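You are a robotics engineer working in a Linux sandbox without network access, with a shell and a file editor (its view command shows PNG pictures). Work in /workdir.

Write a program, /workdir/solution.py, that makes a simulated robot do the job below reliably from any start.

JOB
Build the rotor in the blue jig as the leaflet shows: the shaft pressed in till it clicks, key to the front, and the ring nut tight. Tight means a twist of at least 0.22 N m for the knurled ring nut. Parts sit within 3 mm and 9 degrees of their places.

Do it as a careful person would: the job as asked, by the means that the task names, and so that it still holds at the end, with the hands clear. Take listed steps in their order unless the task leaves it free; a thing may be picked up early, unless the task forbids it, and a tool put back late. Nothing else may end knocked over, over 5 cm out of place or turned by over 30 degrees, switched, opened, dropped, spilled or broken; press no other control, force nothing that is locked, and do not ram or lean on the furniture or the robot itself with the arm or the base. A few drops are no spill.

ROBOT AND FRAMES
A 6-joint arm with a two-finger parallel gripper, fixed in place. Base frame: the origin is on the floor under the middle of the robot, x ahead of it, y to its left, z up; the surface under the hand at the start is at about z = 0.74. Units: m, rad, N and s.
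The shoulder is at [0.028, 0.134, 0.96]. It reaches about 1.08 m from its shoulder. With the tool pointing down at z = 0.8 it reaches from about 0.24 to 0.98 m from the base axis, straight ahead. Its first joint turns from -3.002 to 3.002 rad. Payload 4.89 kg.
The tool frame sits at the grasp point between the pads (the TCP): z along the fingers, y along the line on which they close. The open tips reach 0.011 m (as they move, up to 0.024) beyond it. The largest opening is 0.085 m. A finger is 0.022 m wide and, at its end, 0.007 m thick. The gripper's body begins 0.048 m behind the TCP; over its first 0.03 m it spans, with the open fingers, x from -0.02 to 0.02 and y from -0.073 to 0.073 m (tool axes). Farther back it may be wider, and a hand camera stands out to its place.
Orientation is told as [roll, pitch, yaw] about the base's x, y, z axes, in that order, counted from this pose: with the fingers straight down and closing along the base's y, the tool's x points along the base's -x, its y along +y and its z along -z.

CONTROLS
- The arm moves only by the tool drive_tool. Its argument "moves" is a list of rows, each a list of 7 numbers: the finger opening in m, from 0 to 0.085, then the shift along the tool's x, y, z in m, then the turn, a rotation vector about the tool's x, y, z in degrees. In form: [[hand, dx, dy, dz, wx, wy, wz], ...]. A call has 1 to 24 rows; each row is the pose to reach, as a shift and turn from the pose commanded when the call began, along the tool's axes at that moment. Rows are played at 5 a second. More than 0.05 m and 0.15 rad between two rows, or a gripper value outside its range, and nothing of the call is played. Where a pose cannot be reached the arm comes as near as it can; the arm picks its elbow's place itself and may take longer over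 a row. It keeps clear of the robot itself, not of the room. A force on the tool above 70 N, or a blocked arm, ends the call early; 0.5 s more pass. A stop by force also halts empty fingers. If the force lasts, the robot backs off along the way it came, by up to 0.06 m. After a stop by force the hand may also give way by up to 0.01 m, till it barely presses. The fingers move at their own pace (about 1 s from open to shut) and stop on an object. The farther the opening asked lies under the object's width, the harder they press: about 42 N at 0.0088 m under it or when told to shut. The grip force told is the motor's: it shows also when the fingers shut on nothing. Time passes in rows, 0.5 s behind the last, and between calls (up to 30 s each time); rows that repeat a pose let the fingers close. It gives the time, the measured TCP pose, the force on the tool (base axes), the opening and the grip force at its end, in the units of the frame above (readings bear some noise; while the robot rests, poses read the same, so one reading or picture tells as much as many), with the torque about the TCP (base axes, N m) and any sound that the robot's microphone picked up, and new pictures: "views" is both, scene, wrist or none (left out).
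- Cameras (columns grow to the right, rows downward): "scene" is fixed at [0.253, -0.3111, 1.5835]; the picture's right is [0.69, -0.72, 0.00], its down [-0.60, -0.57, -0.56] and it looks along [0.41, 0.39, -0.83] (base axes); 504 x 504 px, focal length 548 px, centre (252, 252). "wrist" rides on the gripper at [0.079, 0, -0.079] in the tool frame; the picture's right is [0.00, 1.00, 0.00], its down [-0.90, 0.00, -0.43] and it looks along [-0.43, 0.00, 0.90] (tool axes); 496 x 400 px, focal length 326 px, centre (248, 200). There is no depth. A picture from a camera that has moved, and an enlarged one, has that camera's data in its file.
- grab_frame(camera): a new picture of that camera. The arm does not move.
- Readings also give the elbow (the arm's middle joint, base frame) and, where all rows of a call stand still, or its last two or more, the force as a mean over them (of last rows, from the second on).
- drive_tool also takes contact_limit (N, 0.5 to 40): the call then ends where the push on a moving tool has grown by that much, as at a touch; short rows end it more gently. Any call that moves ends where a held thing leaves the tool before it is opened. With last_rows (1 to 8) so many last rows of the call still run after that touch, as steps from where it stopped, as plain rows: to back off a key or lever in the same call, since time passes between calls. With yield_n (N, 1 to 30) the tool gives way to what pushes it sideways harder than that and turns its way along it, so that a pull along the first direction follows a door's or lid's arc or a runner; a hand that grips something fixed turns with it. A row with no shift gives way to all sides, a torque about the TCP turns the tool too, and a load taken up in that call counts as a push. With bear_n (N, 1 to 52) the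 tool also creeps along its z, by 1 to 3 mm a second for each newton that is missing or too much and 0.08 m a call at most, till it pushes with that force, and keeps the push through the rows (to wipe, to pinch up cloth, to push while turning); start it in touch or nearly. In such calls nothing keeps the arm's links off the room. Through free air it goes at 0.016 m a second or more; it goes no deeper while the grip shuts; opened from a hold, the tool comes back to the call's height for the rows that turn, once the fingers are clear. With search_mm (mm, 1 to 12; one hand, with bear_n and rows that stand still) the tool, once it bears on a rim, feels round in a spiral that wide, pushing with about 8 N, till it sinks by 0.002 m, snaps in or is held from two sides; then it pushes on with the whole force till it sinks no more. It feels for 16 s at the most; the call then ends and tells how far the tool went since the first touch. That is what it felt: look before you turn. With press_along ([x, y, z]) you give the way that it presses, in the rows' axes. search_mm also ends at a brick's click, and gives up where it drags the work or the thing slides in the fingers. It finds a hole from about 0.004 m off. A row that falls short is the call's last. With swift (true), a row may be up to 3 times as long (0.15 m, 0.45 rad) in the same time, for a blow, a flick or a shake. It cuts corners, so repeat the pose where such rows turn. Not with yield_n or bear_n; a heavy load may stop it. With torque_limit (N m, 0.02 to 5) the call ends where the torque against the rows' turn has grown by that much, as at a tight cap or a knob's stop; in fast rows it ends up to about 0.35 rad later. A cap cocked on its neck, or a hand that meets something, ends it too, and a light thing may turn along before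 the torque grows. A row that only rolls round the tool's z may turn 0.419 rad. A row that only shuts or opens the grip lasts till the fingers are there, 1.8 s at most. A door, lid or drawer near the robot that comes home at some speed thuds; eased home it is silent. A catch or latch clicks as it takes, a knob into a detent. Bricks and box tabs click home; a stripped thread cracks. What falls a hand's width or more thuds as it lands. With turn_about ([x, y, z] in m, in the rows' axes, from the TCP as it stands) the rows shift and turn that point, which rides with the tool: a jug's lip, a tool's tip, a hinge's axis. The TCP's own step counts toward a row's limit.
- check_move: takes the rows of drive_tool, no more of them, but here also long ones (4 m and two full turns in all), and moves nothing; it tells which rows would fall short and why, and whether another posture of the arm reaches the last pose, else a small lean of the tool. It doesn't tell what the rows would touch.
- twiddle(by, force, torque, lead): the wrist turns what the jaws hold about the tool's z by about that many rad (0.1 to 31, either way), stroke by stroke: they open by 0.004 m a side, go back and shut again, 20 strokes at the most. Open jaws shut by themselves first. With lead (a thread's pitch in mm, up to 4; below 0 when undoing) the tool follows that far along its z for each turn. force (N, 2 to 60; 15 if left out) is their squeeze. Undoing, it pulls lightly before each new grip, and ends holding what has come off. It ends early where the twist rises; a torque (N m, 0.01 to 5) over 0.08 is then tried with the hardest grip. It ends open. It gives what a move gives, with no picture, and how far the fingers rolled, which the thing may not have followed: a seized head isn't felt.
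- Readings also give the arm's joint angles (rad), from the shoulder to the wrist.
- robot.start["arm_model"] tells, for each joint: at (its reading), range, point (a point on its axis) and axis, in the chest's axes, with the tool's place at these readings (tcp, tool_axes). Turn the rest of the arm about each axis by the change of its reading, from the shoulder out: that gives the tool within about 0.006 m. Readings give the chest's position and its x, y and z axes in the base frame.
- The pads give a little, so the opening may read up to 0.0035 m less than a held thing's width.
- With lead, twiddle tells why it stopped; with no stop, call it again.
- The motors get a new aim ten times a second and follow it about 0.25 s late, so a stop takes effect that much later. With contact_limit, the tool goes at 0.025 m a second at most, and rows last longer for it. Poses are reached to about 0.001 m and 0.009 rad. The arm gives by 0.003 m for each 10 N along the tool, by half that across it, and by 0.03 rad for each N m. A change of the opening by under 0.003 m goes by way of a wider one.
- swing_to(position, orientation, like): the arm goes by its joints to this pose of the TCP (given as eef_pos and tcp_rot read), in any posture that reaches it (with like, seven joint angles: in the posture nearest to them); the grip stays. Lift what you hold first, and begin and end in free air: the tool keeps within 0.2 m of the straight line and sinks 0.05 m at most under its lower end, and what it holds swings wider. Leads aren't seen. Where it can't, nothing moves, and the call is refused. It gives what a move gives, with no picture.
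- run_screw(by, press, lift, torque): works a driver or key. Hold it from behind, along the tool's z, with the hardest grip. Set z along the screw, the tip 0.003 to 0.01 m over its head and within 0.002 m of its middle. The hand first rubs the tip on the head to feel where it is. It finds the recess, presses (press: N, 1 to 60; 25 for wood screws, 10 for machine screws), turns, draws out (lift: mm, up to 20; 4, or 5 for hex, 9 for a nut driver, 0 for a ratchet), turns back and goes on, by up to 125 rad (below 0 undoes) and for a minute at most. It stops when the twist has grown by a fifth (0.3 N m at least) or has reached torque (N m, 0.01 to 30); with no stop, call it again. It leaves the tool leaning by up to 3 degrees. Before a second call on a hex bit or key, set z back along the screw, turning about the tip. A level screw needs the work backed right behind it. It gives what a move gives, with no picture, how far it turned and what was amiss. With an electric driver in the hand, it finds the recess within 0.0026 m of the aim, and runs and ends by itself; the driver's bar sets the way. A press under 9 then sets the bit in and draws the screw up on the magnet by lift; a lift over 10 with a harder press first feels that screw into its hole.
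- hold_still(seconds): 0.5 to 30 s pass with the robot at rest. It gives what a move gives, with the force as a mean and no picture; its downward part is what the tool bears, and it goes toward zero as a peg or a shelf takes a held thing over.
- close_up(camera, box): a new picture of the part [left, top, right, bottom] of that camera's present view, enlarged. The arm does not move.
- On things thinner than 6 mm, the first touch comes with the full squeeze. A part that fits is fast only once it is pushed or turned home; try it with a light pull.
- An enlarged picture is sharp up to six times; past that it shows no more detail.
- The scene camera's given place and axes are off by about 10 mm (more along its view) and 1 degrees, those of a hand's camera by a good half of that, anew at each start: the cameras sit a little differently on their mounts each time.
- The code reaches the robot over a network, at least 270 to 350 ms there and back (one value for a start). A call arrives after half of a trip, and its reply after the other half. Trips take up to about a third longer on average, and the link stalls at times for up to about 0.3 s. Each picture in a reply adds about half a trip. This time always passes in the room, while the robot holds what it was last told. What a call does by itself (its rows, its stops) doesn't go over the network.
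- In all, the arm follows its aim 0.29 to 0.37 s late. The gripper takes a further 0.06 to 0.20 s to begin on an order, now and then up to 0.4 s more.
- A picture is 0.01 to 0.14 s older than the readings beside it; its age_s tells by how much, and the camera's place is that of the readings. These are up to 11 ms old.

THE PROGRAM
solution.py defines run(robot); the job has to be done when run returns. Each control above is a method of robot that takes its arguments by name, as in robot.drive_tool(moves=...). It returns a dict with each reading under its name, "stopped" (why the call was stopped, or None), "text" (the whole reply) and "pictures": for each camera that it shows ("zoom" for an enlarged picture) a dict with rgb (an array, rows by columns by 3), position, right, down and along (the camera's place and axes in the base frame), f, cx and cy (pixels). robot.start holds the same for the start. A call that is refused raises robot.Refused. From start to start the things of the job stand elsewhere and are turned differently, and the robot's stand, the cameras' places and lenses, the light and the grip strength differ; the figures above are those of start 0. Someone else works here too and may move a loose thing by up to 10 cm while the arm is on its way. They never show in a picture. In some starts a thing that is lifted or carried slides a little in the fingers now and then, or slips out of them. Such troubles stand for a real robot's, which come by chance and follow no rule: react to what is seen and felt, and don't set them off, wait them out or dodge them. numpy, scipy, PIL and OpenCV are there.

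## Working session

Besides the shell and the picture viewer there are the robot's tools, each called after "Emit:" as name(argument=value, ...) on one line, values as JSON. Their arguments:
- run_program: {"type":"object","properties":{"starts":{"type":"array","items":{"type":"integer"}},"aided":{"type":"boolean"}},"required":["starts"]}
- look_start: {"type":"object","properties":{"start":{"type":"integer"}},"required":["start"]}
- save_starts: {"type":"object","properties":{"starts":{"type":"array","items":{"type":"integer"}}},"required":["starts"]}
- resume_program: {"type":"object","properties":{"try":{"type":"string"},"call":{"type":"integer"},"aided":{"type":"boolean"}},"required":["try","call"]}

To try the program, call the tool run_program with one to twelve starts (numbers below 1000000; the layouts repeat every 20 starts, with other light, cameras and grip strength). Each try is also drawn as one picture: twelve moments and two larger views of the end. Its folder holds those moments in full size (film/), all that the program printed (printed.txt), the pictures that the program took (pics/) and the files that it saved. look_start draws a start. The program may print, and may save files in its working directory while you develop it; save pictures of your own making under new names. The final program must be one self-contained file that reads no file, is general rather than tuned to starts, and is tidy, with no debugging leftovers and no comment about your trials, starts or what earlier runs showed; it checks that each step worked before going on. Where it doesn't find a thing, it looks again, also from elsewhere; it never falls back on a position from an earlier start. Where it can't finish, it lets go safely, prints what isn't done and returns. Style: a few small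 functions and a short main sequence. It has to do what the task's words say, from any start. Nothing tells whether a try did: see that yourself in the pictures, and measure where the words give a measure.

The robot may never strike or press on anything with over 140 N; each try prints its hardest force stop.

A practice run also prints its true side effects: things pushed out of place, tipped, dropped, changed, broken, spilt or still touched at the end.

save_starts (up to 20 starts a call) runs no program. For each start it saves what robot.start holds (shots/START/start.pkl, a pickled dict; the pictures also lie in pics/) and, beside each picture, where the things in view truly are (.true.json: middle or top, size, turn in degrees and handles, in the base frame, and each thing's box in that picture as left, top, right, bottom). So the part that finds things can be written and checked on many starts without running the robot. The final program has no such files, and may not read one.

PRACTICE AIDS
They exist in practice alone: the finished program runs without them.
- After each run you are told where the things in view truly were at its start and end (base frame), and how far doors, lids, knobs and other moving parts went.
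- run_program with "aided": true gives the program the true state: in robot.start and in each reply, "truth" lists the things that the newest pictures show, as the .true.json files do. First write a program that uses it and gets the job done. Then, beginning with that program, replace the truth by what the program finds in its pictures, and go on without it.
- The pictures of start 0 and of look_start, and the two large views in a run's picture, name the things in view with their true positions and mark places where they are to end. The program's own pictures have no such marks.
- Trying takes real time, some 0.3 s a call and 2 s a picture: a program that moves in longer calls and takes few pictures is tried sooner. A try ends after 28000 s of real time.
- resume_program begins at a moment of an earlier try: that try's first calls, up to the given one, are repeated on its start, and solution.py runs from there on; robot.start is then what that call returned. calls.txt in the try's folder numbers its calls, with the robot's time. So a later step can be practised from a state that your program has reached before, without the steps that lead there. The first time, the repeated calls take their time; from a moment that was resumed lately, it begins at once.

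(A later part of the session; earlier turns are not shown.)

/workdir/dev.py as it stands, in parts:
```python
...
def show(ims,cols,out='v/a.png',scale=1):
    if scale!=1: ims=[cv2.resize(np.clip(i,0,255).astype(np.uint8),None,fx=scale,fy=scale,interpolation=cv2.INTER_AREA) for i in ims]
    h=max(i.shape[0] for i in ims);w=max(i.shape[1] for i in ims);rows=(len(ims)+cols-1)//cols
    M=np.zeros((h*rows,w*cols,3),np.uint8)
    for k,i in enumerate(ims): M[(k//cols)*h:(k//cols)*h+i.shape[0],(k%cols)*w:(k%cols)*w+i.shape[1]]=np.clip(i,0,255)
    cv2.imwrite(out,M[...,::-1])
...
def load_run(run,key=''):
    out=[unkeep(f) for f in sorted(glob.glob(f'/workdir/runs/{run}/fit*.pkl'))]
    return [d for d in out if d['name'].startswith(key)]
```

```bash
cd /workdir; awk '/seated lamination pack/{n++} n>=2' runs/010_start8/log.txt | cut -c1-240 | grep -v "^blob" | head -150
```

```text
fit020 seated lamination pack [-0.6, -0.2, 2.3, -0.0, 0.0, 4.6]: [580.1, 90.9, 812.0, -0.0, -0.0, -175.2] share 0.14 TRUE [412.0, 22.0, 749.0] top 758 yaw -8.0 tilt 0
   t=133.1 [578.6, 90.0, 1076.0, -0.2, -0.1, 0.0] F[0.7, -0.1, 0.0] M[0.0, 0.0, -0.02] w=0.0 g=20.1  
   t=137.3 [632.1, 340.8, 1077.1, 0.0, 25.1, 0.2] F[0.0, 1.0, -0.3] M[0.0, 0.0, 0.02] w=85.3 g=0.1  
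   t=141.0 [631.5, 60.9, 1076.0, 0.1, 25.1, 0.2] F[-0.1, 0.2, 0.6] M[0.02, 0.02, -0.02] w=85.3 g=0.1  
   t=144.8 [631.0, -219.6, 1074.2, 0.1, 25.1, -0.3] F[-0.4, 0.6, 0.4] M[-0.03, 0.01, -0.02] w=85.3 g=0.1  
things 3 [('jig', [581, 91]), ('end ring', [522, 303]), ('stand', [662, 263]), ('tray', [641, -123]), ('lamination pack', [690, 423]), ('ball bearing', [745, -168]), ('lamination pack', [409, 23]), ('ring nut', [413, -44])]
   t=149.9 [409.7, 23.5, 914.3, -0.2, -0.1, -0.1] F[-0.3, -0.2, 0.2] M[-0.01, 0.01, 0.0] w=85.3 g=0.1  
fit021 find lamination pack: [411.4, 23.0, 758.0, 0.0, 0.0, -97.6] share 1.00 TRUE [412.0, 22.0, 749.0] top 758 yaw -8.0 tilt 0
grip [411.4, 23.0, 764.7, 0.0, 0.0, 35.0] clearance 0.013
   t=154.4 [410.9, 23.2, 790.7, -0.1, 0.0, 35.2] F[-0.1, -0.2, -0.6] M[0.05, -0.01, -0.01] w=70.1 g=0.1  
fit022 near lamination pack: [411.8, 22.8, 758.0, 0.0, 0.0, -97.6] share 0.96 TRUE [412.0, 22.0, 749.0] top 758 yaw -8.0 tilt 0
   t=157.2 [412.1, 22.2, 763.6, -0.1, -0.1, 35.2] F[-0.5, 0.2, 1.0] M[-0.03, 0.06, -0.02] w=70.1 g=0.1  
   t=159.1 [412.0, 22.3, 763.7, -0.1, -0.1, 34.8] F[-0.1, -0.9, 1.2] M[0.05, 0.02, 0.0] w=57.9 g=33.6  
   t=163.7 [580.3, 91.3, 899.2, -0.0, 0.2, -47.3] F[0.0, -0.3, -2.2] M[0.02, 0.02, 0.02] w=57.9 g=33.8  
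fit023 held lamination pack [0.1, 0.0, -5.8, -0.2, -0.0, -132.3] was [0.1, 0.0, -5.7, -0.1, 0.0, -132.4]: [580.2, 91.4, 893.3, -0.3, -0.2, -179.6] share 0.95 TRUE [581.0, 90.0, 884.0] top 893 yaw -90.0 tilt 0
   t=165.9 [579.3, 90.5, 898.3, -0.1, -0.3, -47.3] F[0.3, -0.3, -2.8] M[0.01, -0.01, -0.01] w=57.9 g=33.4  
at mouth [ 0.17  0.29  0.37 -4.22]
   t=169.6 [579.2, 90.3, 860.3, -0.1, -0.3, -47.3] F[-0.3, -0.1, -2.5] M[0.0, -0.02, 0.01] w=57.9 g=34.1  
   t=173.1 [579.4, 90.8, 824.3, -0.1, -0.3, -47.3] F[0.5, 0.4, -3.4] M[0.02, 0.03, -0.02] w=57.9 g=34.0  
short by -1.5 [ 0.07 -0.01 74.37 -4.22]
   t=174.9 [579.5, 90.8, 823.8, -0.1, -0.3, -47.6] F[0.3, -0.2, 0.3] M[0.0, -0.01, 0.05] w=70.4 g=0.0  
   t=178.5 [578.8, 89.8, 915.2, 0.1, 0.0, 0.0] F[0.1, 1.0, -0.8] M[0.01, -0.02, 0.0] w=70.4 g=0.1  
fit024 seated lamination pack [0.2, 0.1, 0.5, -0.0, -0.0, 0.7]: [579.4, 90.6, 810.2, -0.0, -0.0, -179.2] share 1.00 TRUE [580.0, 90.0, 801.0] top 810 yaw -89.0 tilt 0
   t=182.9 [689.2, 424.5, 914.4, 0.1, 0.0, 0.0] F[0.0, -0.1, -0.3] M[0.03, 0.04, 0.03] w=85.5 g=0.1  
fit025 find lamination pack: [686.1, 420.0, 758.0, -0.0, -0.0, 50.5] share 0.95 TRUE [687.0, 419.0, 749.0] top 758 yaw 140.0 tilt 0
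grip [686.1, 420.0, 764.7, 0.0, 0.0, -65.0] clearance 0.092
   t=188.4 [686.3, 418.1, 789.9, 0.0, 0.1, -64.7] F[0.8, -0.9, -0.3] M[-0.01, -0.01, 0.01] w=70.4 g=0.0  
fit026 near lamination pack: [686.5, 419.9, 758.0, -0.0, 0.0, 50.6] share 0.94 TRUE [687.0, 419.0, 749.0] top 758 yaw 140.0 tilt 0
   t=191.3 [687.0, 419.9, 764.1, -0.0, 0.1, -65.2] F[-1.0, -0.4, -0.1] M[-0.03, -0.03, -0.01] w=70.4 g=0.0  
   t=193.9 [686.9, 419.9, 764.1, -0.0, 0.1, -65.2] F[0.0, -0.3, 0.8] M[-0.02, 0.11, -0.04] w=57.9 g=34.9  
   t=199.8 [579.9, 91.6, 901.8, 0.1, 0.4, 64.1] F[1.5, -0.5, -3.1] M[0.03, 0.01, 0.04] w=57.9 g=34.1  
fit027 held lamination pack [-0.0, 0.0, -6.2, 0.0, -0.0, 115.7] was [-0.0, 0.0, -6.1, -0.1, 0.0, 115.8]: [579.7, 91.6, 895.3, 0.3, -0.3, 179.8] share 0.97 TRUE [580.0, 91.0, 886.0] top 896 yaw -90.0 tilt 0
   t=202.0 [579.4, 91.1, 898.5, -0.2, -0.1, 64.6] F[0.5, -0.1, -3.0] M[0.02, 0.0, 0.01] w=57.9 g=34.6  
   t=203.3 [579.4, 91.1, 898.4, -0.1, -0.1, 64.6] F[-0.1, 0.1, -2.8] M[0.01, 0.01, -0.01] w=57.9 g=35.2  
   t=204.5 [580.2, 90.5, 898.7, -0.1, -0.1, 64.6] F[-0.9, -0.2, -2.5] M[0.0, -0.03, 0.02] w=57.9 g=34.5  
   t=205.7 [580.1, 90.5, 898.6, -0.1, -0.1, 64.6] F[0.0, -0.2, -3.0] M[0.01, -0.02, 0.01] w=57.9 g=34.9  
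   t=206.9 [580.1, 90.5, 898.7, -0.1, -0.1, 64.6] F[0.0, 0.7, -2.2] M[-0.01, 0.0, 0.0] w=57.9 g=34.9  
at mouth [-0.5   0.13  0.3  -2.12]
   t=212.6 [579.8, 90.6, 834.1, -0.1, -0.1, 64.6] F[-1.7, 0.2, 4.4] M[0.0, 0.12, -0.03] w=57.9 g=34.9  
short by 0.2 [-0.2   0.03 64.9  -2.12]
   t=214.8 [579.8, 90.7, 834.1, -0.1, -0.1, 64.6] F[0.3, 1.1, -0.8] M[-0.04, -0.04, 0.0] w=69.4 g=0.2  
   t=218.7 [578.9, 90.3, 912.7, -0.0, 0.1, 0.2] F[0.2, -0.1, 0.4] M[-0.04, -0.01, 0.0] w=69.4 g=0.0  
fit028 seated lamination pack [0.1, -0.3, 0.6, -0.0, -0.0, 0.1]: [579.5, 91.0, 828.3, -0.0, -0.0, -179.7] share 0.99 TRUE [580.0, 90.0, 819.0] top 828 yaw -90.0 tilt 0
fit029 slot rim [0.4, 0.1, 0.0, -0.0, -0.0, -0.0]: [594.5, 106.0, 827.7, -0.0, -0.0, 45.3] share 1.00
fit029 slot magnet [-0.5, 1.2, 0.0, -0.0, -0.0, 0.1]: [593.1, 106.1, 827.7, -0.0, -0.0, 45.4] share 0.59 TRUE [640.0, -58.0, 761.0] top 779 yaw -90.0 tilt 0
   t=222.7 [642.2, -123.5, 915.5, -0.1, -0.1, -0.2] F[-0.3, -0.3, 0.3] M[0.0, 0.0, -0.01] w=85.4 g=0.2  
tray stripes 4 min 63 med 187
fit030 find magnet: [639.7, -191.8, 779.0, 0.0, 0.0, 88.6] share 1.00 TRUE [640.0, -193.0, 761.0] top 779 yaw -90.0 tilt 0
grip [639.7, -191.8, 789.2, 0.0, 0.0, 89.9] clearance 0.001
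   t=228.7 [638.3, -192.0, 815.5, -0.2, -0.1, 90.2] F[0.2, -0.5, 0.4] M[0.01, 0.01, 0.0] w=29.9 g=0.1  
fit031 near magnet: [639.5, -192.3, 779.0, -0.0, -0.0, 90.2] share 0.94 TRUE [640.0, -193.0, 761.0] top 779 yaw -90.0 tilt 0
   t=231.5 [639.9, -191.8, 789.0, -0.2, 0.0, 90.2] F[0.5, -0.6, 0.3] M[-0.01, 0.02, -0.02] w=29.9 g=0.2  
   t=233.4 [639.9, -191.9, 789.1, -0.3, 0.0, 90.2] F[1.3, -0.6, 0.9] M[0.02, -0.03, 0.05] w=17.8 g=34.9  
   t=237.5 [596.0, 105.4, 919.3, -0.2, 0.1, 45.1] F[0.7, 0.0, -0.1] M[-0.02, -0.01, 0.01] w=0.2 g=27.6 stopped in row 14: the held thing left the tool; the commanded pose is now the measured on {'heard': 'thud'}
SLIPPED magnet
   t=240.6 [579.0, 90.9, 914.9, -0.1, 0.0, -0.1] F[0.5, -0.3, 0.2] M[-0.04, 0.01, -0.03] w=0.2 g=27.6  
fit032 slot rim [0.4, 0.0, 0.0, -0.0, -0.0, 0.0]: [594.5, 105.9, 827.7, -0.0, -0.0, 45.3] share 1.00
fit032 slot magnet [-0.5, 1.1, 0.0, -0.0, -0.0, 0.3]: [593.1, 106.0, 827.7, -0.0, -0.0, 45.6] share 0.56 TRUE [646.0, 68.0, 742.0] top 745 yaw -8.0 tilt 90
   t=243.0 [579.0, 89.7, 1075.6, -0.2, -0.1, -0.1] F[-0.7, 0.0, -0.1] M[0.01, 0.01, 0.0] w=0.2 g=27.4  
   t=247.3 [632.5, 342.2, 1077.9, 0.2, 25.1, 0.2] F[0.6, -0.4, 0.8] M[-0.02, 0.04, 0.01] w=85.3 g=0.0  
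   t=251.0 [631.4, 61.1, 1073.9, 0.3, 25.1, 0.2] F[-0.6, -0.6, 0.2] M[-0.02, -0.02, 0.0] w=85.3 g=0.1  
   t=254.7 [633.5, -222.6, 1077.5, -0.3, 24.8, -0.2] F[-0.7, -1.0, -0.4] M[-0.02, 0.01, 0.0] w=85.3 g=0.0  
things 4 [('jig', [581, 92]), ('other', [646, 70]), ('end ring', [523, 303]), ('stand', [662, 264]), ('tray', [641, -123]), ('ball bearing', [744, -167]), ('ring nut', [413, -44])]
fit033 slot rim [0.6, -0.0, -0.0, 0.0, 0.0, 0.0]: [594.7, 106.0, 827.7, 0.0, 0.0, 45.3] share 0.00
fit033 slot magnet [0.6, -0.0, -0.0, 0.0, 0.0, 0.0]: [594.7, 106.0, 827.7, 0.0, 0.0, 45.3] share 0.00 TRUE [646.0, 68.0, 742.0] top 745 yaw -8.0 tilt 90
   t=259.6 [639.5, -121.8, 916.4, -0.1, 0.1, -0.2] F[-0.3, -0.5, -0.6] M[0.01, 0.0, 0.0] w=85.3 g=0.1  
tray stripes 3 min 63 med 198
fit034 find magnet: [638.8, -146.6, 779.0, 0.0, 0.0, 89.3] share 0.93 TRUE [640.0, -148.0, 761.0] top 779 yaw -90.0 tilt 0
grip [638.8, -146.6, 789.2, 0.0, 0.0, 90.0] clearance 0.001
   t=265.6 [638.7, -145.7, 814.8, 0.1, -0.1, 90.0] F[0.2, 0.8, -0.3] M[-0.03, 0.03, 0.0] w=29.7 g=0.0  
fit035 near magnet: [639.5, -147.2, 779.0, -0.0, -0.0, 90.2] share 0.92 TRUE [640.0, -148.0, 761.0] top 779 yaw -90.0 tilt 0
   t=268.4 [639.5, -147.3, 789.0, 0.1, -0.1, 90.0] F[-0.1, 0.0, -0.9] M[0.02, 0.01, -0.03] w=29.7 g=0.1  
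   t=270.2 [639.6, -147.6, 788.9, 0.1, -0.1, 90.5] F[-0.5, -0.1, -0.3] M[0.0, 0.02, 0.04] w=18.1 g=34.6  
   t=273.9 [593.8, 105.5, 919.6, -0.1, -0.2, 45.6] F[0.6, 0.4, -0.3] M[-0.03, -0.03, -0.02] w=18.1 g=34.6  
fit036 held magnet [0.3, 0.1, -9.7, -0.1, -0.1, -0.3] was [0.3, 0.0, -9.9, -0.1, 0.1, -0.3]: [593.7, 105.8, 909.7, -0.2, -0.3, 45.3] share 1.00 TRUE [595.0, 105.0, 892.0] top 910 yaw -135.0 tilt 0
   t=276.2 [595.4, 105.4, 877.6, 0.3, 0.2, 45.6] F[-0.7, 0.3, 0.0] M[0.01, 0.01, 0.02] w=18.1 g=34.9  
   t=277.4 [593.7, 105.6, 877.0, 0.2, 0.2, 45.6] F[-0.4, -1.2, 0.5] M[0.0, 0.0, 0.0] w=18.1 g=34.3  
   t=278.7 [593.7, 105.5, 877.0, 0.2, 0.2, 45.6] F[-0.6, -1.7, 0.0] M[0.01, -0.03, 0.0] w=18.1 g=34.5  
   t=279.9 [594.6, 104.5, 877.2, 0.2, 0.2, 45.6] F[-0.2, -0.2, 0.1] M[0.01, 0.0, 0.04] w=18.1 g=34.5  
   t=281.1 [595.3, 105.1, 877.1, 0.2, 0.2, 45.6] F[0.9, 0.6, 0.3] M[0.02, 0.03, 0.0] w=18.1 g=34.7  
at mouth [-1.    0.19 -0.63  0.21]
   t=283.8 [594.9, 105.2, 854.0, 0.2, 0.2, 45.6] F[-0.2, -0.1, -1.8] M[0.02, 0.01, 0.01] w=18.1 g=34.0  
short by -2.5 [-0.6   0.09 22.47  0.21]
   t=285.4 [594.9, 105.2, 854.0, 0.2, 0.2, 45.6] F[0.1, -0.1, -0.9] M[0.01, -0.02, 0.07] w=30.7 g=0.0  
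   t=288.7 [579.1, 90.4, 915.0, 0.3, -0.1, -0.3] F[-0.6, 0.9, 0.4] M[-0.02, -0.02, 0.02] w=30.7 g=0.1  
fit037 slot rim [-0.0, 0.3, 0.0, -0.0, 0.0, 0.0]: [594.0, 105.8, 827.7, -0.0, 0.0, 45.4] share 1.00
fit037 slot magnet [-0.9, 1.4, 0.0, -0.0, -0.0, -0.1]: [592.7, 105.9, 827.7, -0.0, -0.0, 45.2] share 0.53 TRUE [595.0, 105.0, 810.0] top 827 yaw -134.0 tilt 0
fit038 slot rim [-0.3, 0.0, 0.0, 0.0, -0.0, 0.1]: [594.3, 76.2, 827.7, 0.0, -0.0, -44.6] share 1.00
fit038 slot magnet [-1.2, -1.1, 0.0, 0.0, -0.0, -0.0]: [592.9, 76.0, 827.7, 0.0, -0.0, -44.7] share 0.62 TRUE [595.0, 105.0, 810.0] top 827 yaw -134.0 tilt 0
   t=293.4 [639.9, -122.8, 915.5, -0.2, 0.0, 0.2] F[-0.5, 0.4, -0.2] M[-0.01, -0.03, -0.01] w=85.1 g=0.0  
tray stripes 2 min 63 med 212
fit039 find magnet: [638.9, -101.8, 779.0, 0.0, -0.0, 91.4] share 1.00 TRUE [640.0, -103.0, 761.0] top 779 yaw -90.0 tilt 0
grip [638.9, -101.8, 789.2, 0.0, 0.0, -90.0] clearance 0.001
   t=299.4 [640.2, -101.9, 813.6, -0.1, 0.0, -89.9] F[0.0, -0.8, -0.9] M[0.01, 0.0, 0.0] w=30.6 g=0.1  
fit040 near magnet: [639.8, -101.7, 779.0, -0.0, 0.0, 90.1] share 0.98 TRUE [640.0, -103.0, 761.0] top 779 yaw -90.0 tilt 0
   t=302.0 [640.3, -101.8, 790.2, -0.1, 0.0, -89.9] F[1.0, 0.3, -0.8] M[0.03, -0.01, 0.02] w=30.6 g=0.0  
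   t=303.8 [640.3, -101.8, 790.2, 0.0, 0.0, -89.9] F[0.2, -0.1, 1.3] M[-0.02, -0.01, -0.02] w=17.9 g=34.6  
   t=307.4 [594.9, 76.1, 921.5, -0.2, 0.1, -45.1] F[1.1, -0.4, 0.2] M[-0.01, 0.01, 0.01] w=17.9 g=34.8  
fit041 held magnet [-0.0, -0.0, -11.4, -0.0, 0.1, -180.0] was [-0.0, 0.0, -11.2, -0.0, 0.0, -180.0]: [594.5, 75.7, 910.0, 0.2, -0.0, 135.2] share 1.00 TRUE [595.0, 75.0, 893.0] top 910 yaw -45.0 tilt 0
   t=309.6 [593.9, 76.0, 878.8, 0.1, 0.1, -44.3] F[0.3, 0.6, -0.2] M[-0.01, -0.02, -0.01] w=17.9 g=34.7  
   t=310.8 [594.1, 76.1, 878.5, 0.1, 0.1, -44.3] F[0.4, 0.0, 0.2] M[-0.02, 0.0, 0.01] w=17.9 g=35.2  
   t=312.0 [594.0, 76.1, 878.5, 0.1, 0.1, -44.3] F[-0.5, 0.4, 0.1] M[0.0, 0.0, -0.01] w=17.9 g=34.9  
   t=313.2 [595.5, 75.9, 878.2, 0.1, 0.1, -44.3] F[0.0, -0.5, -0.5] M[0.02, -0.01, -0.01] w=17.9 g=34.8  
   t=314.4 [594.6, 75.7, 878.1, 0.1, 0.1, -44.3] F[0.0, 0.3, -0.4] M[0.05, 0.02, 0.01] w=17.9 g=34.9  
at mouth [-0.07  0.15 -0.01 -7.02]
   t=317.1 [595.1, 75.8, 855.7, 0.1, 0.1, -44.3] F[-1.0, -0.5, 0.0] M[-0.02, -0.01, -0.01] w=17.9 g=35.3  
short by -2.4 [-0.57  0.05 22.39 -7.02]
   t=318.9 [595.1, 75.8, 855.6, 0.1, 0.1, -44.3] F[0.2, 0.4, -0.3] M[-0.03, -0.01, -0.03] w=29.9 g=0.1  
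   t=322.1 [579.7, 90.4, 915.1, 0.3, -0.1, 0.0] F[0.2, 0.2, -1.2] M[0.0, 0.02, 0.02] w=29.9 g=0.0  
fit042 slot rim [-0.0, 0.4, 0.0, 0.0, -0.0, 0.2]: [594.7, 76.3, 827.7, 0.0, -0.0, -44.5] share 1.00
fit042 slot magnet [-0.9, -0.7, 0.0, 0.0, -0.0, 0.2]: [593.3, 76.1, 827.7, 0.0, -0.0, -44.5] share 0.50 TRUE [595.0, 75.0, 810.0] top 827 yaw -44.0 tilt 0
fit043 slot rim [0.1, -0.2, 0.0, -0.0, 0.0, 0.2]: [564.7, 105.7, 827.7, -0.0, 0.0, 135.5] share 1.00
fit043 slot magnet [1.3, 0.9, 0.0, -0.0, 0.0, -0.0]: [563.1, 105.8, 827.7, -0.0, 0.0, 135.3] share 0.50 TRUE [595.0, 105.0, 810.0] top 827 yaw -134.0 tilt 0
   t=326.9 [640.1, -123.7, 915.3, -0.2, 0.1, 0.0] F[0.1, 0.0, -0.1] M[-0.04, 0.01, 0.02] w=85.3 g=0.1  
tray stripes 1 min 69 med 236
fit044 find magnet: [639.2, -56.9, 779.0, 0.0, -0.0, 91.7] share 1.00 TRUE [640.0, -58.0, 761.0] top 779 yaw -90.0 tilt 0
grip [639.2, -56.9, 789.2, 0.0, 0.0, -90.0] clearance 0.001
   t=333.0 [639.7, -56.0, 816.1, 0.0, -0.1, -90.2] F[-0.2, -0.4, -0.3] M[-0.01, -0.02, -0.01] w=30.7 g=0.0  
fit045 near magnet: [639.8, -56.6, 779.0, -0.0, 0.0, 90.1] share 0.98 TRUE [640.0, -58.0, 761.0] top 779 yaw -90.0 tilt 0
   t=335.7 [640.2, -57.1, 789.5, 0.0, -0.1, -89.7] F[-0.7, -0.2, -0.5] M[0.02, -0.01, -0.01] w=30.7 g=0.1  
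   t=337.8 [640.2, -57.0, 789.4, 0.1, -0.1, -89.7] F[-0.2, -0.4, 0.3] M[0.01, -0.01, 0.03] w=18.0 g=34.7  
   t=340.9 [584.3, 62.2, 929.0, 0.1, -0.2, -56.8] F[-0.3, 0.9, 1.0] M[0.02, 0.02, 0.0] w=0.0 g=25.2 stopped in row 12: the held thing left the tool; the commanded pose is now the measured on {'heard': 'thud'}
SLIPPED magnet
   t=344.3 [581.7, 87.3, 915.2, -0.1, -0.2, -0.5] F[0.2, 0.2, -0.3] M[0.02, -0.02, -0.03] w=0.0 g=25.1  
fit046 slot rim [0.4, -0.1, 0.0, -0.0, 0.0, 0.2]: [564.4, 105.8, 827.7, -0.0, 0.0, 135.5] share 1.00
fit046 slot magnet [1.6, 1.0, 0.0, -0.0, 0.0, 0.3]: [562.8, 105.9, 827.7, -0.0, 0.0, 135.6] share 0.59 TRUE [595.0, 105.0, 810.0] top 827 yaw -134.0 tilt 0
   t=346.9 [582.7, 87.6, 1076.2, -0.2, -0.3, -0.5] F[0.1, -0.1, 0.0] M[0.03, 0.0, 0.02] w=0.0 g=24.6  
   t=351.4 [631.1, -219.2, 1075.6, 0.1, 25.2, -0.2] F[0.2, 0.5, 0.7] M[0.03, -0.03, -0.04] w=85.2 g=0.1  
   t=355.1 [631.0, 59.9, 1075.0, -0.0, 25.2, 0.2] F[-0.2, 0.2, -0.6] M[-0.01, 0.04, -0.02] w=85.2 g=0.2  
   t=358.9 [632.4, 341.3, 1076.4, 0.0, 24.8, -0.1] F[0.2, 1.1, -0.5] M[0.0, 0.01, -0.01] w=85.2 g=0.0  
things 5 [('jig', [582, 92]), ('other', [646, 71]), ('end ring', [523, 303]), ('stand', [662, 263]), ('tray', [641, -123]), ('other', [598, -56]), ('ball bearing', [745, -167]), ('ring nut', [413, -44])]
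fit047 slot rim [-0.2, -0.8, -0.0, -0.0, -0.0, 0.1]: [565.4, 105.9, 827.7, -0.0, -0.0, 135.5] share 1.00
fit047 slot magnet [0.7, -1.5, -0.0, -0.0, -0.0, -0.1]: [565.3, 107.0, 827.7, -0.0, -0.0, 135.3] share 0.78 TRUE [595.0, 105.0, 810.0] top 827 yaw -134.0 tilt 0
   t=364.8 [642.2, -124.1, 914.7, 0.0, 0.1, -0.1] F[1.0, -0.5, -0.1] M[-0.03, 0.0, 0.02] w=85.2 g=0.1  
tray stripes 0 min 119 med 220
   t=368.5 [631.7, -218.9, 1075.7, 0.0, 24.9, 0.0] F[0.3, -0.2, 0.3] M[-0.02, -0.02, 0.02] w=85.2 g=0.1  
   t=372.2 [631.2, 59.6, 1076.3, 0.0, 24.9, 0.0] F[0.1, 0.7, -0.2] M[0.03, 0.0, -0.01] w=85.2 g=0.1  
   t=376.1 [631.2, 340.7, 1075.1, 0.0, 25.1, 0.1] F[0.2, 0.5, 0.4] M[-0.04, 0.0, 0.01] w=85.2 g=0.0  
things 6 [('jig', [581, 92]), ('other', [646, 71]), ('end ring', [523, 303]), ('stand', [662, 264]), ('tray', [640, -124]), ('other', [598, -56]), ('ball bearing', [745, -168]), ('ring nut', [412, -44])]
   t=381.4 [641.6, -123.3, 914.8, -0.2, 0.1, 0.0] F[-0.2, 0.1, -0.3] M[-0.02, -0.02, -0.04] w=85.2 g=0.1  
tray stripes 0 min 119 med 220
   t=385.2 [551.1, -220.1, 1076.4, 0.4, 24.8, 0.6] F[0.9, -0.4, -0.3] M[0.01, -0.03, 0.01] w=85.2 g=0.1  
   t=389.0 [555.2, 60.2, 1074.9, -0.2, 24.9, -0.5] F[-0.9, -0.6, -1.1] M[0.01, 0.0, 0.01] w=85.2 g=0.0  
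   t=392.7 [551.3, 340.8, 1076.3, -0.2, 25.2, -0.0] F[-0.2, -0.6, 1.2] M[-0.05, -0.01, -0.01] w=85.2 g=0.1  
things 7 [('end ring', [522, 303]), ('jig', [582, 93]), ('other', [645, 70]), ('other', [596, -56]), ('ring nut', [412, -44]), ('stand', [663, 264]), ('ball bearing', [745, -167])]
   t=396.6 [522.9, 302.0, 914.3, 0.4, 0.0, 2.1] F[0.4, 0.2, 0.1] M[0.02, -0.02, -0.01] w=85.2 g=0.1  
tray stripes 0 min 95 med 124
   t=401.2 [643.8, 71.2, 917.1, -0.1, 0.1, 83.2] F[1.0, 0.4, 0.6] M[0.02, 0.01, 0.02] w=85.2 g=0.0  
tray stripes 1 min 35 med 100
fit048 find magnet: [601.5, 70.9, 779.0, -0.0, -0.0, 177.3] share 0.19 TRUE [595.0, 75.0, 810.0] top 827 yaw -44.0 tilt 0
```

```bash
cd /workdir; grep -n -B22 -A8 "70 N\|above 70\|force on the tool rose\|blocked" runs/010_start8/log.txt | grep -v "blob" | cut -c1-260 | head -80; echo ------; awk '/seated end ring/{n++} n>=1' runs/010_start8/log.txt | grep -v "^blob" | cut -c1-260 | head -22
```

```text
340-   t=431.4 [711.5, 340.6, 1075.1, -0.1, 25.0, 0.1] F[0.6, -0.4, -0.2] M[0.01, -0.01, 0.0] w=85.2 g=0.0  
355-things 8 [('other', [647, 70]), ('stand', [662, 263]), ('ball bearing', [745, -168]), ('tray', [641, -124]), ('jig', [575, 92]), ('other', [598, -57]), ('end ring', [522, 304])]
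356-   t=437.1 [642.0, -125.8, 916.5, 0.0, 0.0, 0.0] F[0.7, 0.8, -0.4] M[-0.02, 0.03, 0.01] w=85.2 g=0.0  
357-tray stripes 0 min 109 med 203
358-   t=441.6 [645.5, 71.0, 914.2, -0.0, 0.1, 78.5] F[-0.9, -1.1, 0.4] M[0.05, -0.02, 0.02] w=85.2 g=0.1  
359-tray stripes 1 min 48 med 101
360-fit049 find magnet: [606.5, 83.9, 779.0, 0.0, -0.0, 158.6] share 0.63 TRUE [595.0, 75.0, 810.0] top 827 yaw -44.0 tilt 0
361-grip [606.5, 83.9, 789.2, 0.0, 0.0, -11.6] clearance 0.001
362:   t=448.0 [608.6, 83.1, 851.3, 0.1, 0.4, -11.4] F[-1.9, -1.0, 4.5] M[0.02, 0.1, 0.0] w=30.3 g=0.9 stopped in row 18: the force on the tool passed its limit at 70 N (the readings are from a {'stops so far': '1, the hardest at 70 N'}
363-fit050 near magnet: [608.6, 85.2, 779.0, -0.0, -0.0, 158.6] share 0.27 TRUE [595.0, 75.0, 810.0] top 827 yaw -44.0 tilt 0
364:   t=450.9 [578.5, 90.4, 915.2, -0.2, -0.6, 0.2] F[0.7, -0.3, 0.3] M[-0.02, 0.0, 0.01] w=30.3 g=0.1  {'stops so far': '1, the hardest at 70 N'}
365-fit051 slot rim [0.4, 0.4, 0.0, -0.0, 0.0, 0.4]: [564.1, 105.4, 827.7, -0.0, 0.0, 135.7] share 1.00
366-fit051 slot magnet [1.6, 1.5, 0.0, -0.0, 0.0, 0.2]: [562.5, 105.5, 827.7, -0.0, 0.0, 135.5] share 0.50 TRUE [595.0, 105.0, 810.0] top 827 yaw -134.0 tilt 0
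367:   t=453.3 [577.9, 92.6, 1076.8, -0.2, -0.7, 0.2] F[0.6, 0.0, -0.4] M[-0.01, -0.01, 0.04] w=30.3 g=0.1  {'stops so far': '1, the hardest at 70 N'}
368:   t=457.5 [631.1, -221.7, 1075.4, 0.2, 25.4, -0.1] F[0.2, 0.1, 0.7] M[-0.04, -0.02, -0.02] w=85.3 g=0.0  {'stops so far': '1, the hardest at 70 N'}
369:   t=461.3 [632.2, 60.0, 1074.7, -0.1, 25.1, -0.1] F[0.0, -0.9, 0.5] M[-0.03, 0.01, 0.0] w=85.3 g=0.1  {'stops so far': '1, the hardest at 70 N'}
370:   t=465.1 [632.4, 340.9, 1075.5, -0.1, 25.0, -0.1] F[-0.5, -0.6, -0.2] M[0.0, 0.01, 0.01] w=85.3 g=0.0  {'stops so far': '1, the hardest at 70 N'}
385-things 9 [('jig', [581, 93]), ('other', [646, 71]), ('end ring', [523, 303]), ('stand', [662, 264]), ('tray', [640, -124]), ('other', [598, -56]), ('ball bearing', [744, -167]), ('ring nut', [413, -44])]
386-fit052 slot rim [-0.1, -0.1, -0.0, -0.0, -0.0, 0.4]: [564.8, 105.5, 827.7, -0.0, -0.0, 135.7] share 1.00
387-fit052 slot magnet [0.8, -0.8, -0.0, -0.0, -0.0, 0.8]: [564.7, 106.6, 827.7, -0.0, -0.0, 136.1] share 0.75 TRUE [595.0, 105.0, 810.0] top 827 yaw -134.0 tilt 0
388:   t=470.9 [642.6, -122.8, 914.9, 0.0, -0.2, 0.1] F[-0.2, 0.3, -0.8] M[-0.03, -0.02, 0.01] w=85.3 g=0.0  {'stops so far': '1, the hardest at 70 N'}
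389-tray stripes 0 min 113 med 204
390:   t=474.7 [631.4, -219.8, 1076.4, 0.2, 24.8, 0.1] F[-0.4, 0.8, -0.3] M[0.01, 0.03, -0.02] w=85.3 g=0.0  {'stops so far': '1, the hardest at 70 N'}
391:   t=478.5 [631.0, 60.6, 1073.1, 0.0, 25.2, 0.2] F[-0.2, 0.0, -0.3] M[0.0, 0.0, 0.01] w=85.3 g=0.0  {'stops so far': '1, the hardest at 70 N'}
392:   t=482.2 [634.1, 340.6, 1076.4, -0.4, 25.1, -0.4] F[0.3, 0.0, 0.9] M[0.01, -0.04, -0.01] w=85.3 g=0.1  {'stops so far': '1, the hardest at 70 N'}
407-things 10 [('jig', [581, 92]), ('other', [646, 70]), ('end ring', [523, 303]), ('stand', [662, 264]), ('tray', [640, -123]), ('other', [598, -56]), ('ball bearing', [745, -167]), ('ring nut', [412, -44])]
408:   t=487.5 [641.8, -122.9, 913.6, 0.2, -0.2, 0.3] F[-0.4, 0.2, 0.0] M[0.01, 0.02, -0.01] w=85.3 g=0.0  {'stops so far': '1, the hardest at 70 N'}
409-tray stripes 0 min 120 med 222
410:   t=491.2 [553.2, -218.7, 1075.9, 0.1, 25.1, 0.2] F[-0.9, 0.4, -0.7] M[-0.02, 0.0, -0.04] w=85.3 g=0.1  {'stops so far': '1, the hardest at 70 N'}
411:   t=494.9 [552.0, 60.5, 1075.1, 0.1, 24.8, -0.2] F[0.5, 0.7, -1.0] M[-0.01, -0.03, -0.02] w=85.3 g=0.0  {'stops so far': '1, the hardest at 70 N'}
412:   t=498.8 [552.2, 339.7, 1075.8, -0.2, 25.1, -0.1] F[0.4, -0.8, 1.1] M[0.02, -0.01, 0.04] w=85.3 g=0.1  {'stops so far': '1, the hardest at 70 N'}
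423-things 11 [('end ring', [522, 303]), ('jig', [582, 93]), ('other', [645, 70]), ('other', [596, -56]), ('ring nut', [412, -44]), ('stand', [664, 264]), ('ball bearing', [744, -168])]
424:   t=504.2 [522.0, 302.8, 915.3, -0.1, 0.2, -82.5] F[-0.3, 0.3, -0.3] M[0.01, -0.01, 0.0] w=85.3 g=0.0  {'stops so far': '1, the hardest at 70 N'}
425-tray stripes 0 min 98 med 124
426:   t=508.4 [583.2, 186.8, 915.6, -0.1, 0.1, 1.9] F[-0.5, 0.7, -0.5] M[0.02, 0.02, -0.01] w=85.3 g=0.1  {'stops so far': '1, the hardest at 70 N'}
427:   t=512.0 [645.0, 70.8, 915.7, -0.0, -0.1, 86.3] F[0.1, 0.0, -0.9] M[0.01, -0.01, -0.02] w=85.3 g=0.1  {'stops so far': '1, the hardest at 70 N'}
428-tray stripes 1 min 31 med 99
429-fit053 find magnet: [603.2, 74.3, 779.0, 0.0, -0.0, -174.3] share 0.30 TRUE [595.0, 75.0, 810.0] top 827 yaw -44.0 tilt 0
430:   t=516.2 [619.5, 4.1, 915.4, -0.1, -0.2, 4.1] F[0.2, 0.4, -0.6] M[-0.03, 0.0, 0.01] w=85.3 g=0.2  {'stops so far': '1, the hardest at 70 N'}
431:   t=519.6 [596.0, -56.3, 915.4, 0.2, -0.2, -70.5] F[0.0, -0.3, 0.1] M[-0.01, 0.01, -0.02] w=85.3 g=0.1  {'stops so far': '1, the hardest at 70 N'}
432-tray stripes 0 min 73 med 121
433:   t=524.6 [412.3, -43.3, 915.4, -0.1, 0.1, 28.3] F[0.2, 0.3, 0.0] M[0.04, -0.03, -0.02] w=85.3 g=0.1  {'stops so far': '1, the hardest at 70 N'}
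434-tray stripes 0 min 96 med 120
435:   t=528.8 [663.3, 265.8, 915.7, 0.2, 0.3, 2.4] F[0.8, -0.5, 0.0] M[0.02, -0.06, -0.03] w=85.3 g=0.1  {'stops so far': '1, the hardest at 70 N'}
436-tray stripes 0 min 84 med 109
437:   t=533.1 [745.2, -167.8, 915.2, 0.2, 0.0, -29.8] F[-0.1, 0.0, -0.4] M[0.0, 0.02, 0.0] w=85.3 g=0.1  {'stops so far': '1, the hardest at 70 N'}
438-tray stripes 0 min 92 med 106
439:   t=537.3 [712.3, -219.0, 1076.1, -0.5, 25.0, -0.4] F[0.9, -1.1, 0.1] M[0.01, -0.05, 0.03] w=85.3 g=0.0  {'stops so far': '1, the hardest at 70 N'}
440:   t=540.9 [712.1, 60.4, 1075.5, 0.1, 25.0, -0.1] F[0.5, 0.6, 1.1] M[-0.01, -0.02, 0.01] w=85.3 g=0.0  {'stops so far': '1, the hardest at 70 N'}
441:   t=544.6 [709.7, 340.5, 1076.3, 0.2, 25.0, 0.4] F[0.0, 0.9, -0.3] M[-0.01, 0.0, 0.01] w=85.3 g=0.1  {'stops so far': '1, the hardest at 70 N'}
456-things 12 [('other', [647, 70]), ('stand', [662, 263]), ('ball bearing', [745, -168]), ('tray', [641, -124]), ('jig', [574, 91]), ('other', [599, -57]), ('end ring', [522, 303])]
457:   t=550.2 [641.9, -125.2, 917.6, -0.1, 0.0, 0.2] F[0.3, 1.1, 0.4] M[0.03, 0.0, 0.03] w=85.3 g=0.0  {'stops so far': '1, the hardest at 70 N'}
458-tray stripes 0 min 124 med 223
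459:   t=554.8 [647.1, 69.4, 913.1, 0.1, 0.0, 78.6] F[-0.5, 1.2, -0.2] M[0.01, 0.03, -0.06] w=85.3 g=0.1  {'stops so far': '1, the hardest at 70 N'}
460-tray stripes 1 min 44 med 99
461-fit054 find magnet: [606.2, 83.2, 779.0, 0.0, -0.0, 167.9] share 0.40 TRUE [595.0, 75.0, 810.0] top 827 yaw -44.0 tilt 0
462:   t=559.4 [661.8, 264.4, 915.8, -0.1, 0.1, -0.1] F[-0.2, 0.0, -0.1] M[-0.01, 0.03, 0.04] w=85.3 g=0.0  {'stops so far': '1, the hardest at 70 N'}
463-tray stripes 0 min 103 med 135
464:   t=563.8 [745.1, -170.3, 914.4, 0.1, 0.1, -59.8] F[0.1, -0.1, 0.0] M[0.01, -0.03, -0.03] w=85.3 g=0.0  {'stops so far': '1, the hardest at 70 N'}
465-tray stripes 0 min 94 med 104
466:   t=567.3 [598.8, -55.0, 914.9, 0.1, -0.2, -62.4] F[0.4, 0.7, -0.7] M[0.01, 0.01, -0.04] w=85.3 g=0.1  {'stops so far': '1, the hardest at 70 N'}
467-tray stripes 0 min 68 med 112
468:   t=571.5 [521.9, 303.1, 914.7, -0.3, -0.1, -88.5] F[0.1, -0.1, -0.5] M[0.0, 0.0, -0.02] w=85.3 g=0.2  {'stops so far': '1, the hardest at 70 N'}
469-tray stripes 0 min 104 med 133
470:   t=574.6 [522.5, 302.7, 1014.2, -0.1, -0.1, -88.5] F[0.0, -0.2, 0.7] M[0.01, -0.02, 0.0] w=85.3 g=0.1  {'stops so far': '1, the hardest at 70 N'}
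------
fit016 seated end ring [0.6, 0.0, 1.4, 0.0, 0.0, 0.8]: [579.0, 90.7, 793.1, -0.0, -0.0, -179.0] share 0.97 TRUE [580.0, 90.0, 788.0] top 792 yaw -89.0 tilt 0
   t=113.6 [407.3, 25.5, 915.5, 0.0, 0.1, -0.1] F[1.3, 0.2, 0.1] M[0.0, 0.02, 0.0] w=85.0 g=0.2  
fit017 find lamination pack: [410.4, 25.5, 758.0, 0.0, 0.0, -95.3] share 1.00 TRUE [411.0, 25.0, 749.0] top 758 yaw -5.0 tilt 0
grip [410.4, 25.5, 764.7, 0.0, 0.0, 40.0] clearance 0.018
   t=118.2 [410.2, 25.6, 791.1, -0.0, -0.1, 40.0] F[0.6, -0.9, 0.0] M[-0.01, -0.01, 0.0] w=69.9 g=0.0  
fit018 near lamination pack: [410.3, 25.3, 758.0, 0.0, 0.0, -95.3] share 0.98 TRUE [411.0, 25.0, 749.0] top 758 yaw -5.0 tilt 0
   t=121.1 [410.7, 25.2, 763.4, -0.1, -0.2, 40.0] F[-0.6, 0.2, -0.7] M[0.01, 0.01, 0.0] w=69.9 g=0.0  
   t=123.7 [410.6, 25.2, 763.5, -0.1, -0.2, 40.0] F[-0.2, 0.3, -0.2] M[0.07, 0.03, -0.04] w=58.2 g=34.3  
   t=126.0 [417.7, 27.9, 908.7, -0.2, -0.1, 37.1] F[-0.1, -1.0, 0.8] M[0.03, 0.02, 0.03] w=0.0 g=20.2 stopped in row 8: the held thing left the tool; the commanded pose is now the measured one 
SLIPPED lamination pack
   t=128.8 [577.9, 91.3, 914.0, -0.2, 0.0, 0.0] F[-0.5, -0.1, 0.7] M[0.01, 0.0, -0.01] w=0.0 g=20.4  
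fit019 seated lamination pack [1.2, 0.1, -3.0, -0.0, 0.0, -2.3]: [578.3, 90.6, 806.7, -0.0, -0.0, 177.8] share 0.13 TRUE [412.0, 22.0, 749.0] top 758 yaw -8.0 tilt 0
fit020 seated lamination pack [-0.6, -0.2, 2.3, -0.0, 0.0, 4.6]: [580.1, 90.9, 812.0, -0.0, -0.0, -175.2] share 0.14 TRUE [412.0, 22.0, 749.0] top 758 yaw -8.0 tilt 0
   t=133.1 [578.6, 90.0, 1076.0, -0.2, -0.1, 0.0] F[0.7, -0.1, 0.0] M[0.0, 0.0, -0.02] w=0.0 g=20.1  
   t=137.3 [632.1, 340.8, 1077.1, 0.0, 25.1, 0.2] F[0.0, 1.0, -0.3] M[0.0, 0.0, 0.02] w=85.3 g=0.1  
   t=141.0 [631.5, 60.9, 1076.0, 0.1, 25.1, 0.2] F[-0.1, 0.2, 0.6] M[0.02, 0.02, -0.02] w=85.3 g=0.1  
   t=144.8 [631.0, -219.6, 1074.2, 0.1, 25.1, -0.3] F[-0.4, 0.6, 0.4] M[-0.03, 0.01, -0.02] w=85.3 g=0.1  
things 3 [('jig', [581, 91]), ('end ring', [522, 303]), ('stand', [662, 263]), ('tray', [641, -123]), ('lamination pack', [690, 423]), ('ball bearing', [745, -168]), ('lamination pack', [409, 23]), ('ring nut', [413, -44])]
   t=149.9 [409.7, 23.5, 914.3, -0.2, -0.1, -0.1] F[-0.3, -0.2, 0.2] M[-0.01, 0.01, 0.0] w=85.3 g=0.1  
fit021 find lamination pack: [411.4, 23.0, 758.0, 0.0, 0.0, -97.6] share 1.00 TRUE [412.0, 22.0, 749.0] top 758 yaw -8.0 tilt 0
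grip [411.4, 23.0, 764.7, 0.0, 0.0, 35.0] clearance 0.013
   t=154.4 [410.9, 23.2, 790.7, -0.1, 0.0, 35.2] F[-0.1, -0.2, -0.6] M[0.05, -0.01, -0.01] w=70.1 g=0.1  
```

View /workdir/runs/010_start8/film.png

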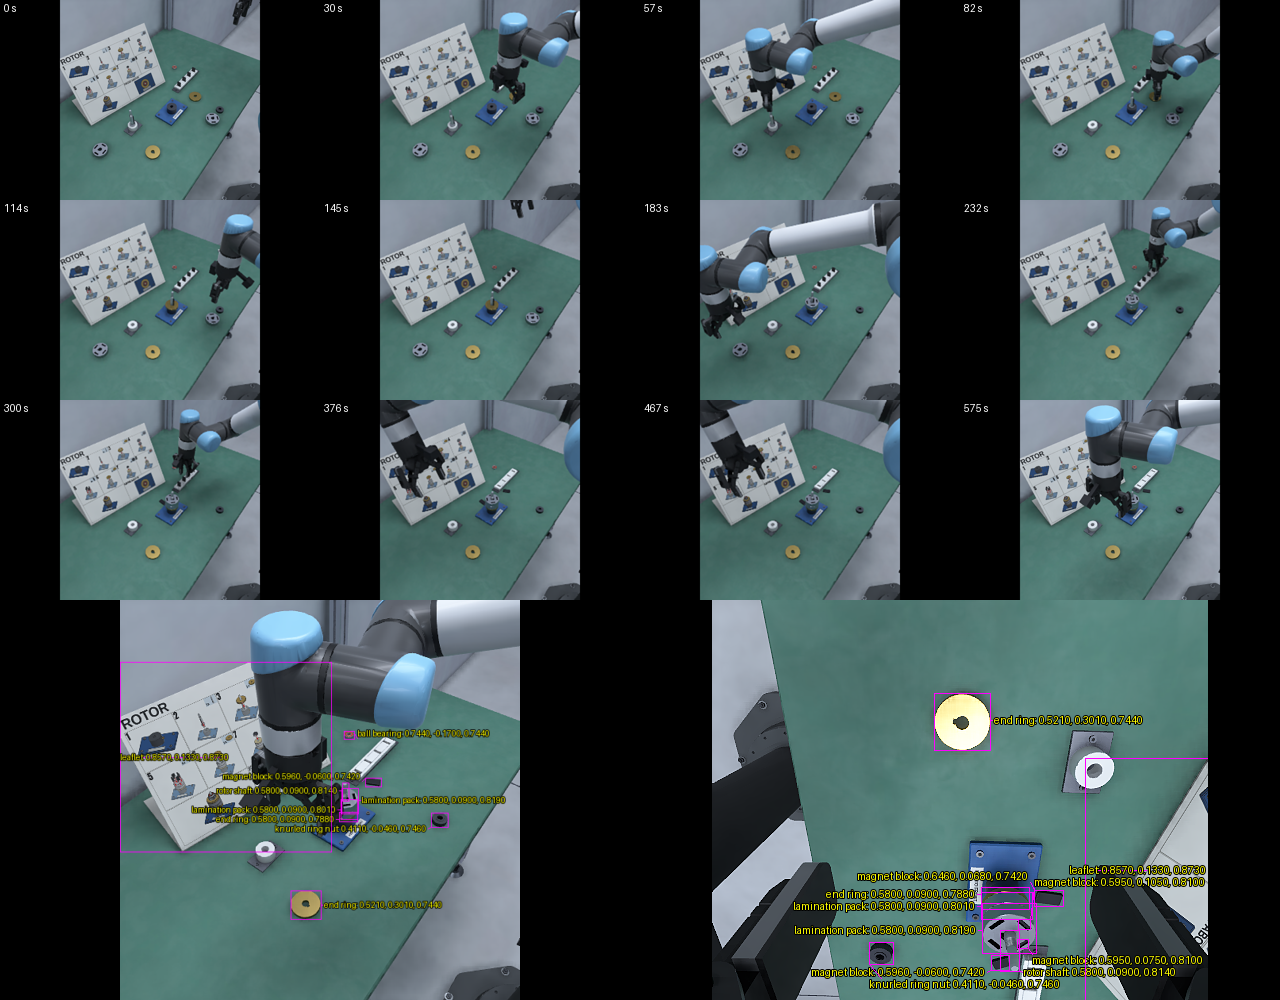

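```bash
cd /workdir; cut -c1-200 /tmp/l6.txt | grep -v "slot " | head -50; cat > t26.py <<'E'
from dev import *
ims=[]
for r in ('010_start5','010_start7'):
    for d in load_run(r,'slot')[:8]:
        ims.append(d['view'].rgb)
show(ims,4,scale=0.6)
E
python3 t26.py
```

```text
mount [ 6.53  3.44 -2.54 -3.16  2.35  0.45] jig [630.3, -60.4, 777.9, 0.0, -0.0, -179.8] rms 0.33
camera [-77.1, -0.0, 79.1, 154.6, 0.0, 89.9] bias [ 0.59 -0.44 -0.  ] res 0.18
fit011 held shaft [0.5, 0.1, -2.6, 0.3, -0.2, -179.6] was [0.3, 0.0, -2.7, 0.0, 0.1, -179.6]: [630.7, -61.0, 894.5, 0.2, -0.4, -179.7] share 0.94 TRUE [630.0, -61.0, 840.0] top 895 yaw -90.0 tilt 0
at mouth [-0.   -0.19 -0.59 -2.73]
   t=69.5 [630.2, -60.5, 871.6, 0.3, -0.1, -0.1] F[-4.0, -2.3, 0.4] M[-0.09, 0.04, 0.0] w=10.0 g=44.2 stopped in row 10: the force on the tool changed by as much as was asked; the commanded po {'heard
short by -0.0 [-0.16  0.07 25.91 -2.73]
fit012 seated shaft [0.0, -0.1, 0.7, 0.0, -0.0, -0.0]: [630.3, -60.3, 869.7, 0.0, -0.0, -179.9] share 0.86 TRUE [630.0, -60.0, 814.0] top 869 yaw -90.0 tilt 0
fit015 held end ring [-1.2, 0.0, -11.1, -0.2, 0.0, -92.7] was [-0.8, 0.0, -11.6, 0.0, -0.0, -92.3]: [630.2, -60.7, 883.4, -0.2, -0.3, -180.0] share 0.91 TRUE [630.0, -60.0, 879.0] top 883 yaw -90.0 ti
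at mouth [ 0.08 -0.41 -0.01  3.59]
short by -1.6 [ 0.04 -0.55 69.69  3.59]
fit016 seated end ring [0.2, 0.0, 1.5, -0.0, 0.0, -1.8]: [630.1, -60.5, 793.4, 0.0, -0.0, 178.4] share 0.84 TRUE [630.0, -60.0, 788.0] top 792 yaw -93.0 tilt 0
fit019 held lamination pack [-0.0, 0.1, -5.1, 0.2, -0.3, -138.7] was [0.4, 0.0, -5.5, 0.3, -0.3, -138.6]: [630.6, -58.9, 893.8, -0.1, 0.0, -179.8] share 0.95 TRUE [631.0, -59.0, 885.0] top 894 yaw -90
at mouth [-0.18 -0.28 -0.09 -0.15]
short by -2.7 [-0.24 -0.07 74.81 -0.15]
fit020 seated lamination pack [0.1, 0.1, 0.7, 0.0, -0.0, -0.5]: [630.2, -60.6, 810.6, 0.0, -0.0, 179.7] share 0.98 TRUE [630.0, -60.0, 801.0] top 810 yaw -91.0 tilt 0
fit023 held lamination pack [0.7, 0.1, -7.5, -0.1, -0.2, -124.8] was [1.2, 0.0, -8.0, -0.1, -0.2, -124.8]: [628.9, -59.9, 893.2, 0.4, 0.3, -179.5] share 0.96 TRUE [629.0, -60.0, 884.0] top 893 yaw -90
at mouth [-0.18 -0.05 -0.32  2.08]
short by 0.4 [-0.12 -0.79 64.68  2.08]
fit024 seated lamination pack [0.3, -0.5, 0.8, 0.0, -0.0, -0.1]: [630.0, -59.9, 828.7, 0.0, -0.0, -180.0] share 0.93 TRUE [630.0, -60.0, 819.0] top 828 yaw -90.0 tilt 0
fit028 held magnet [0.2, -0.1, -10.1, 0.0, 0.4, 0.1] was [0.2, 0.0, -9.6, 0.0, 0.2, 0.1]: [646.4, -43.5, 909.8, -0.1, 0.1, 45.2] share 0.96 TRUE [646.0, -43.0, 893.0] top 910 yaw -135.0 tilt 0
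at mouth [-0.6   0.17  1.84  5.94]
short by -1.9 [-0.7   0.17 21.94  5.94]
fit033 held magnet [-0.3, 0.1, -12.5, 0.0, -0.2, 179.8] was [-0.3, 0.0, -12.3, -0.0, 0.0, 179.8]: [645.3, -74.3, 907.7, 0.2, -0.1, 134.7] share 1.00 TRUE [645.0, -74.0, 890.0] top 908 yaw -45.0 tilt 0
at mouth [ 0.11 -0.13  0.26 -1.87]
short by -0.7 [ 0.84  0.33 20.66 -1.87]
fit038 held magnet [-1.5, -0.0, -10.5, 0.0, -0.4, 179.7] was [-1.5, 0.0, -9.9, 0.0, -0.1, 179.7]: [616.5, -46.9, 910.8, 0.0, -0.4, 135.1] share 1.00 TRUE [616.0, -46.0, 894.0] top 911 yaw -45.0 tilt 0
at mouth [-0.19 -0.52  0.59  0.3 ]
short by -2.1 [ 0.38 -0.35 22.09  0.3 ]
fit043 held magnet [0.5, -0.0, -13.3, -0.1, 0.1, -0.5] was [0.5, 0.0, -11.6, -0.1, -0.1, -0.5]: [615.8, -74.3, 907.8, 0.3, 0.2, 44.7] share 1.00 TRUE [615.0, -74.0, 891.0] top 908 yaw -135.0 tilt 0
at mouth [ 0.34 -0.12 -0.24 -2.7 ]
short by -2.3 [ 0.11 -0.72 22.26 -2.7 ]
   t=323.0 [595.0, 39.0, 906.6, -0.1, -0.3, -16.5] F[-0.5, 0.1, -0.2] M[0.01, -0.02, -0.01] w=0.0 g=35.1 stopped in row 9: the held thing left the tool; the commanded pose is now the measured one 
SLIPPED end ring
fit047 seated end ring [0.6, -0.6, -6.9, 0.0, -0.0, -0.1]: [629.7, -59.9, 829.0, 0.0, -0.0, -179.9] share 0.95 TRUE [630.0, -60.0, 788.0] top 792 yaw -93.0 tilt 0
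fit048 seated end ring [0.6, -0.6, -6.9, -0.0, -0.0, -45.9]: [629.7, -59.9, 829.0, 0.0, -0.0, 134.3] share 0.71 TRUE [630.0, -60.0, 788.0] top 792 yaw -93.0 tilt 0
fit051 held end ring [-1.5, 0.0, -13.7, -0.2, -0.1, 146.8] was [-1.1, 0.0, -14.0, -0.2, 0.0, 146.5]: [629.8, -60.7, 882.0, 0.0, 0.1, -179.3] share 0.92 TRUE [630.0, -60.0, 877.0] top 882 yaw -90.0 til
at mouth [ 0.   -0.68 -0.76 -0.48]
short by 0.7 [ 0.23 -0.01 46.44 -0.48]
fit052 seated end ring [0.5, -0.2, 1.2, -0.0, -0.0, -0.1]: [629.8, -60.2, 837.1, 0.0, -0.0, -179.9] share 0.81 TRUE [630.0, -60.0, 832.0] top 836 yaw -90.0 tilt 0
fit055 held ring nut [3.3, -0.0, -12.2, -0.1, -1.0, 0.0] was [1.7, 0.0, -10.4, -0.2, 0.0, 0.0]: [632.6, -61.3, 885.8, 0.0, -1.0, 0.0] share 0.77 TRUE [631.0, -61.0, 881.0] top 888 yaw 23.0 tilt 0
at mouth [ 1.22 -0.47  0.67 -0.04]
short by 8.8 [-0.46 -0.17 30.26 -0.04]
proof t: 580.7 | eef_pos: [0.6296, -0.0601, 0.8616] | tcp_rot: [0.0, -0.002, -0.012] | force: [-1.3, 0.0, -0.3] | moment: [0.0, 0.01, 0.01] | grip_width: 0.0337 | grasp_force: 43.8 | joint angles: [-0
fit056 seated ring nut [-0.1, -0.1, -0.9, 0.0, 0.0, -0.0]: [630.4, -60.4, 848.0, 0.0, -0.0, -179.8] share 0.80 TRUE [630.0, -60.0, 843.0] top 849 yaw 8.0 tilt 0
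fit059 held ball bearing [1.1, 0.0, -18.6, 0.1, -0.6, 0.0] was [1.0, 0.0, -15.8, -0.0, -0.1, 0.0]: [625.6, -59.2, 880.3, 0.0, -0.4, -0.0] share 1.00 TRUE [625.0, -59.0, 877.0] top 881 yaw -19.0 tilt 0
at mouth [ 0.44  0.2   0.85 -0.03]
short by -0.2 [-0.46  0.3  26.35 -0.03]
fit060 seated ball bearing [0.3, 0.2, 0.4, 0.0, 0.0, -0.0]: [630.0, -60.6, 857.3, 0.0, -0.0, -179.8] share 1.00 TRUE [630.0, -60.0, 853.0] top 857 yaw -19.0 tilt 0
```

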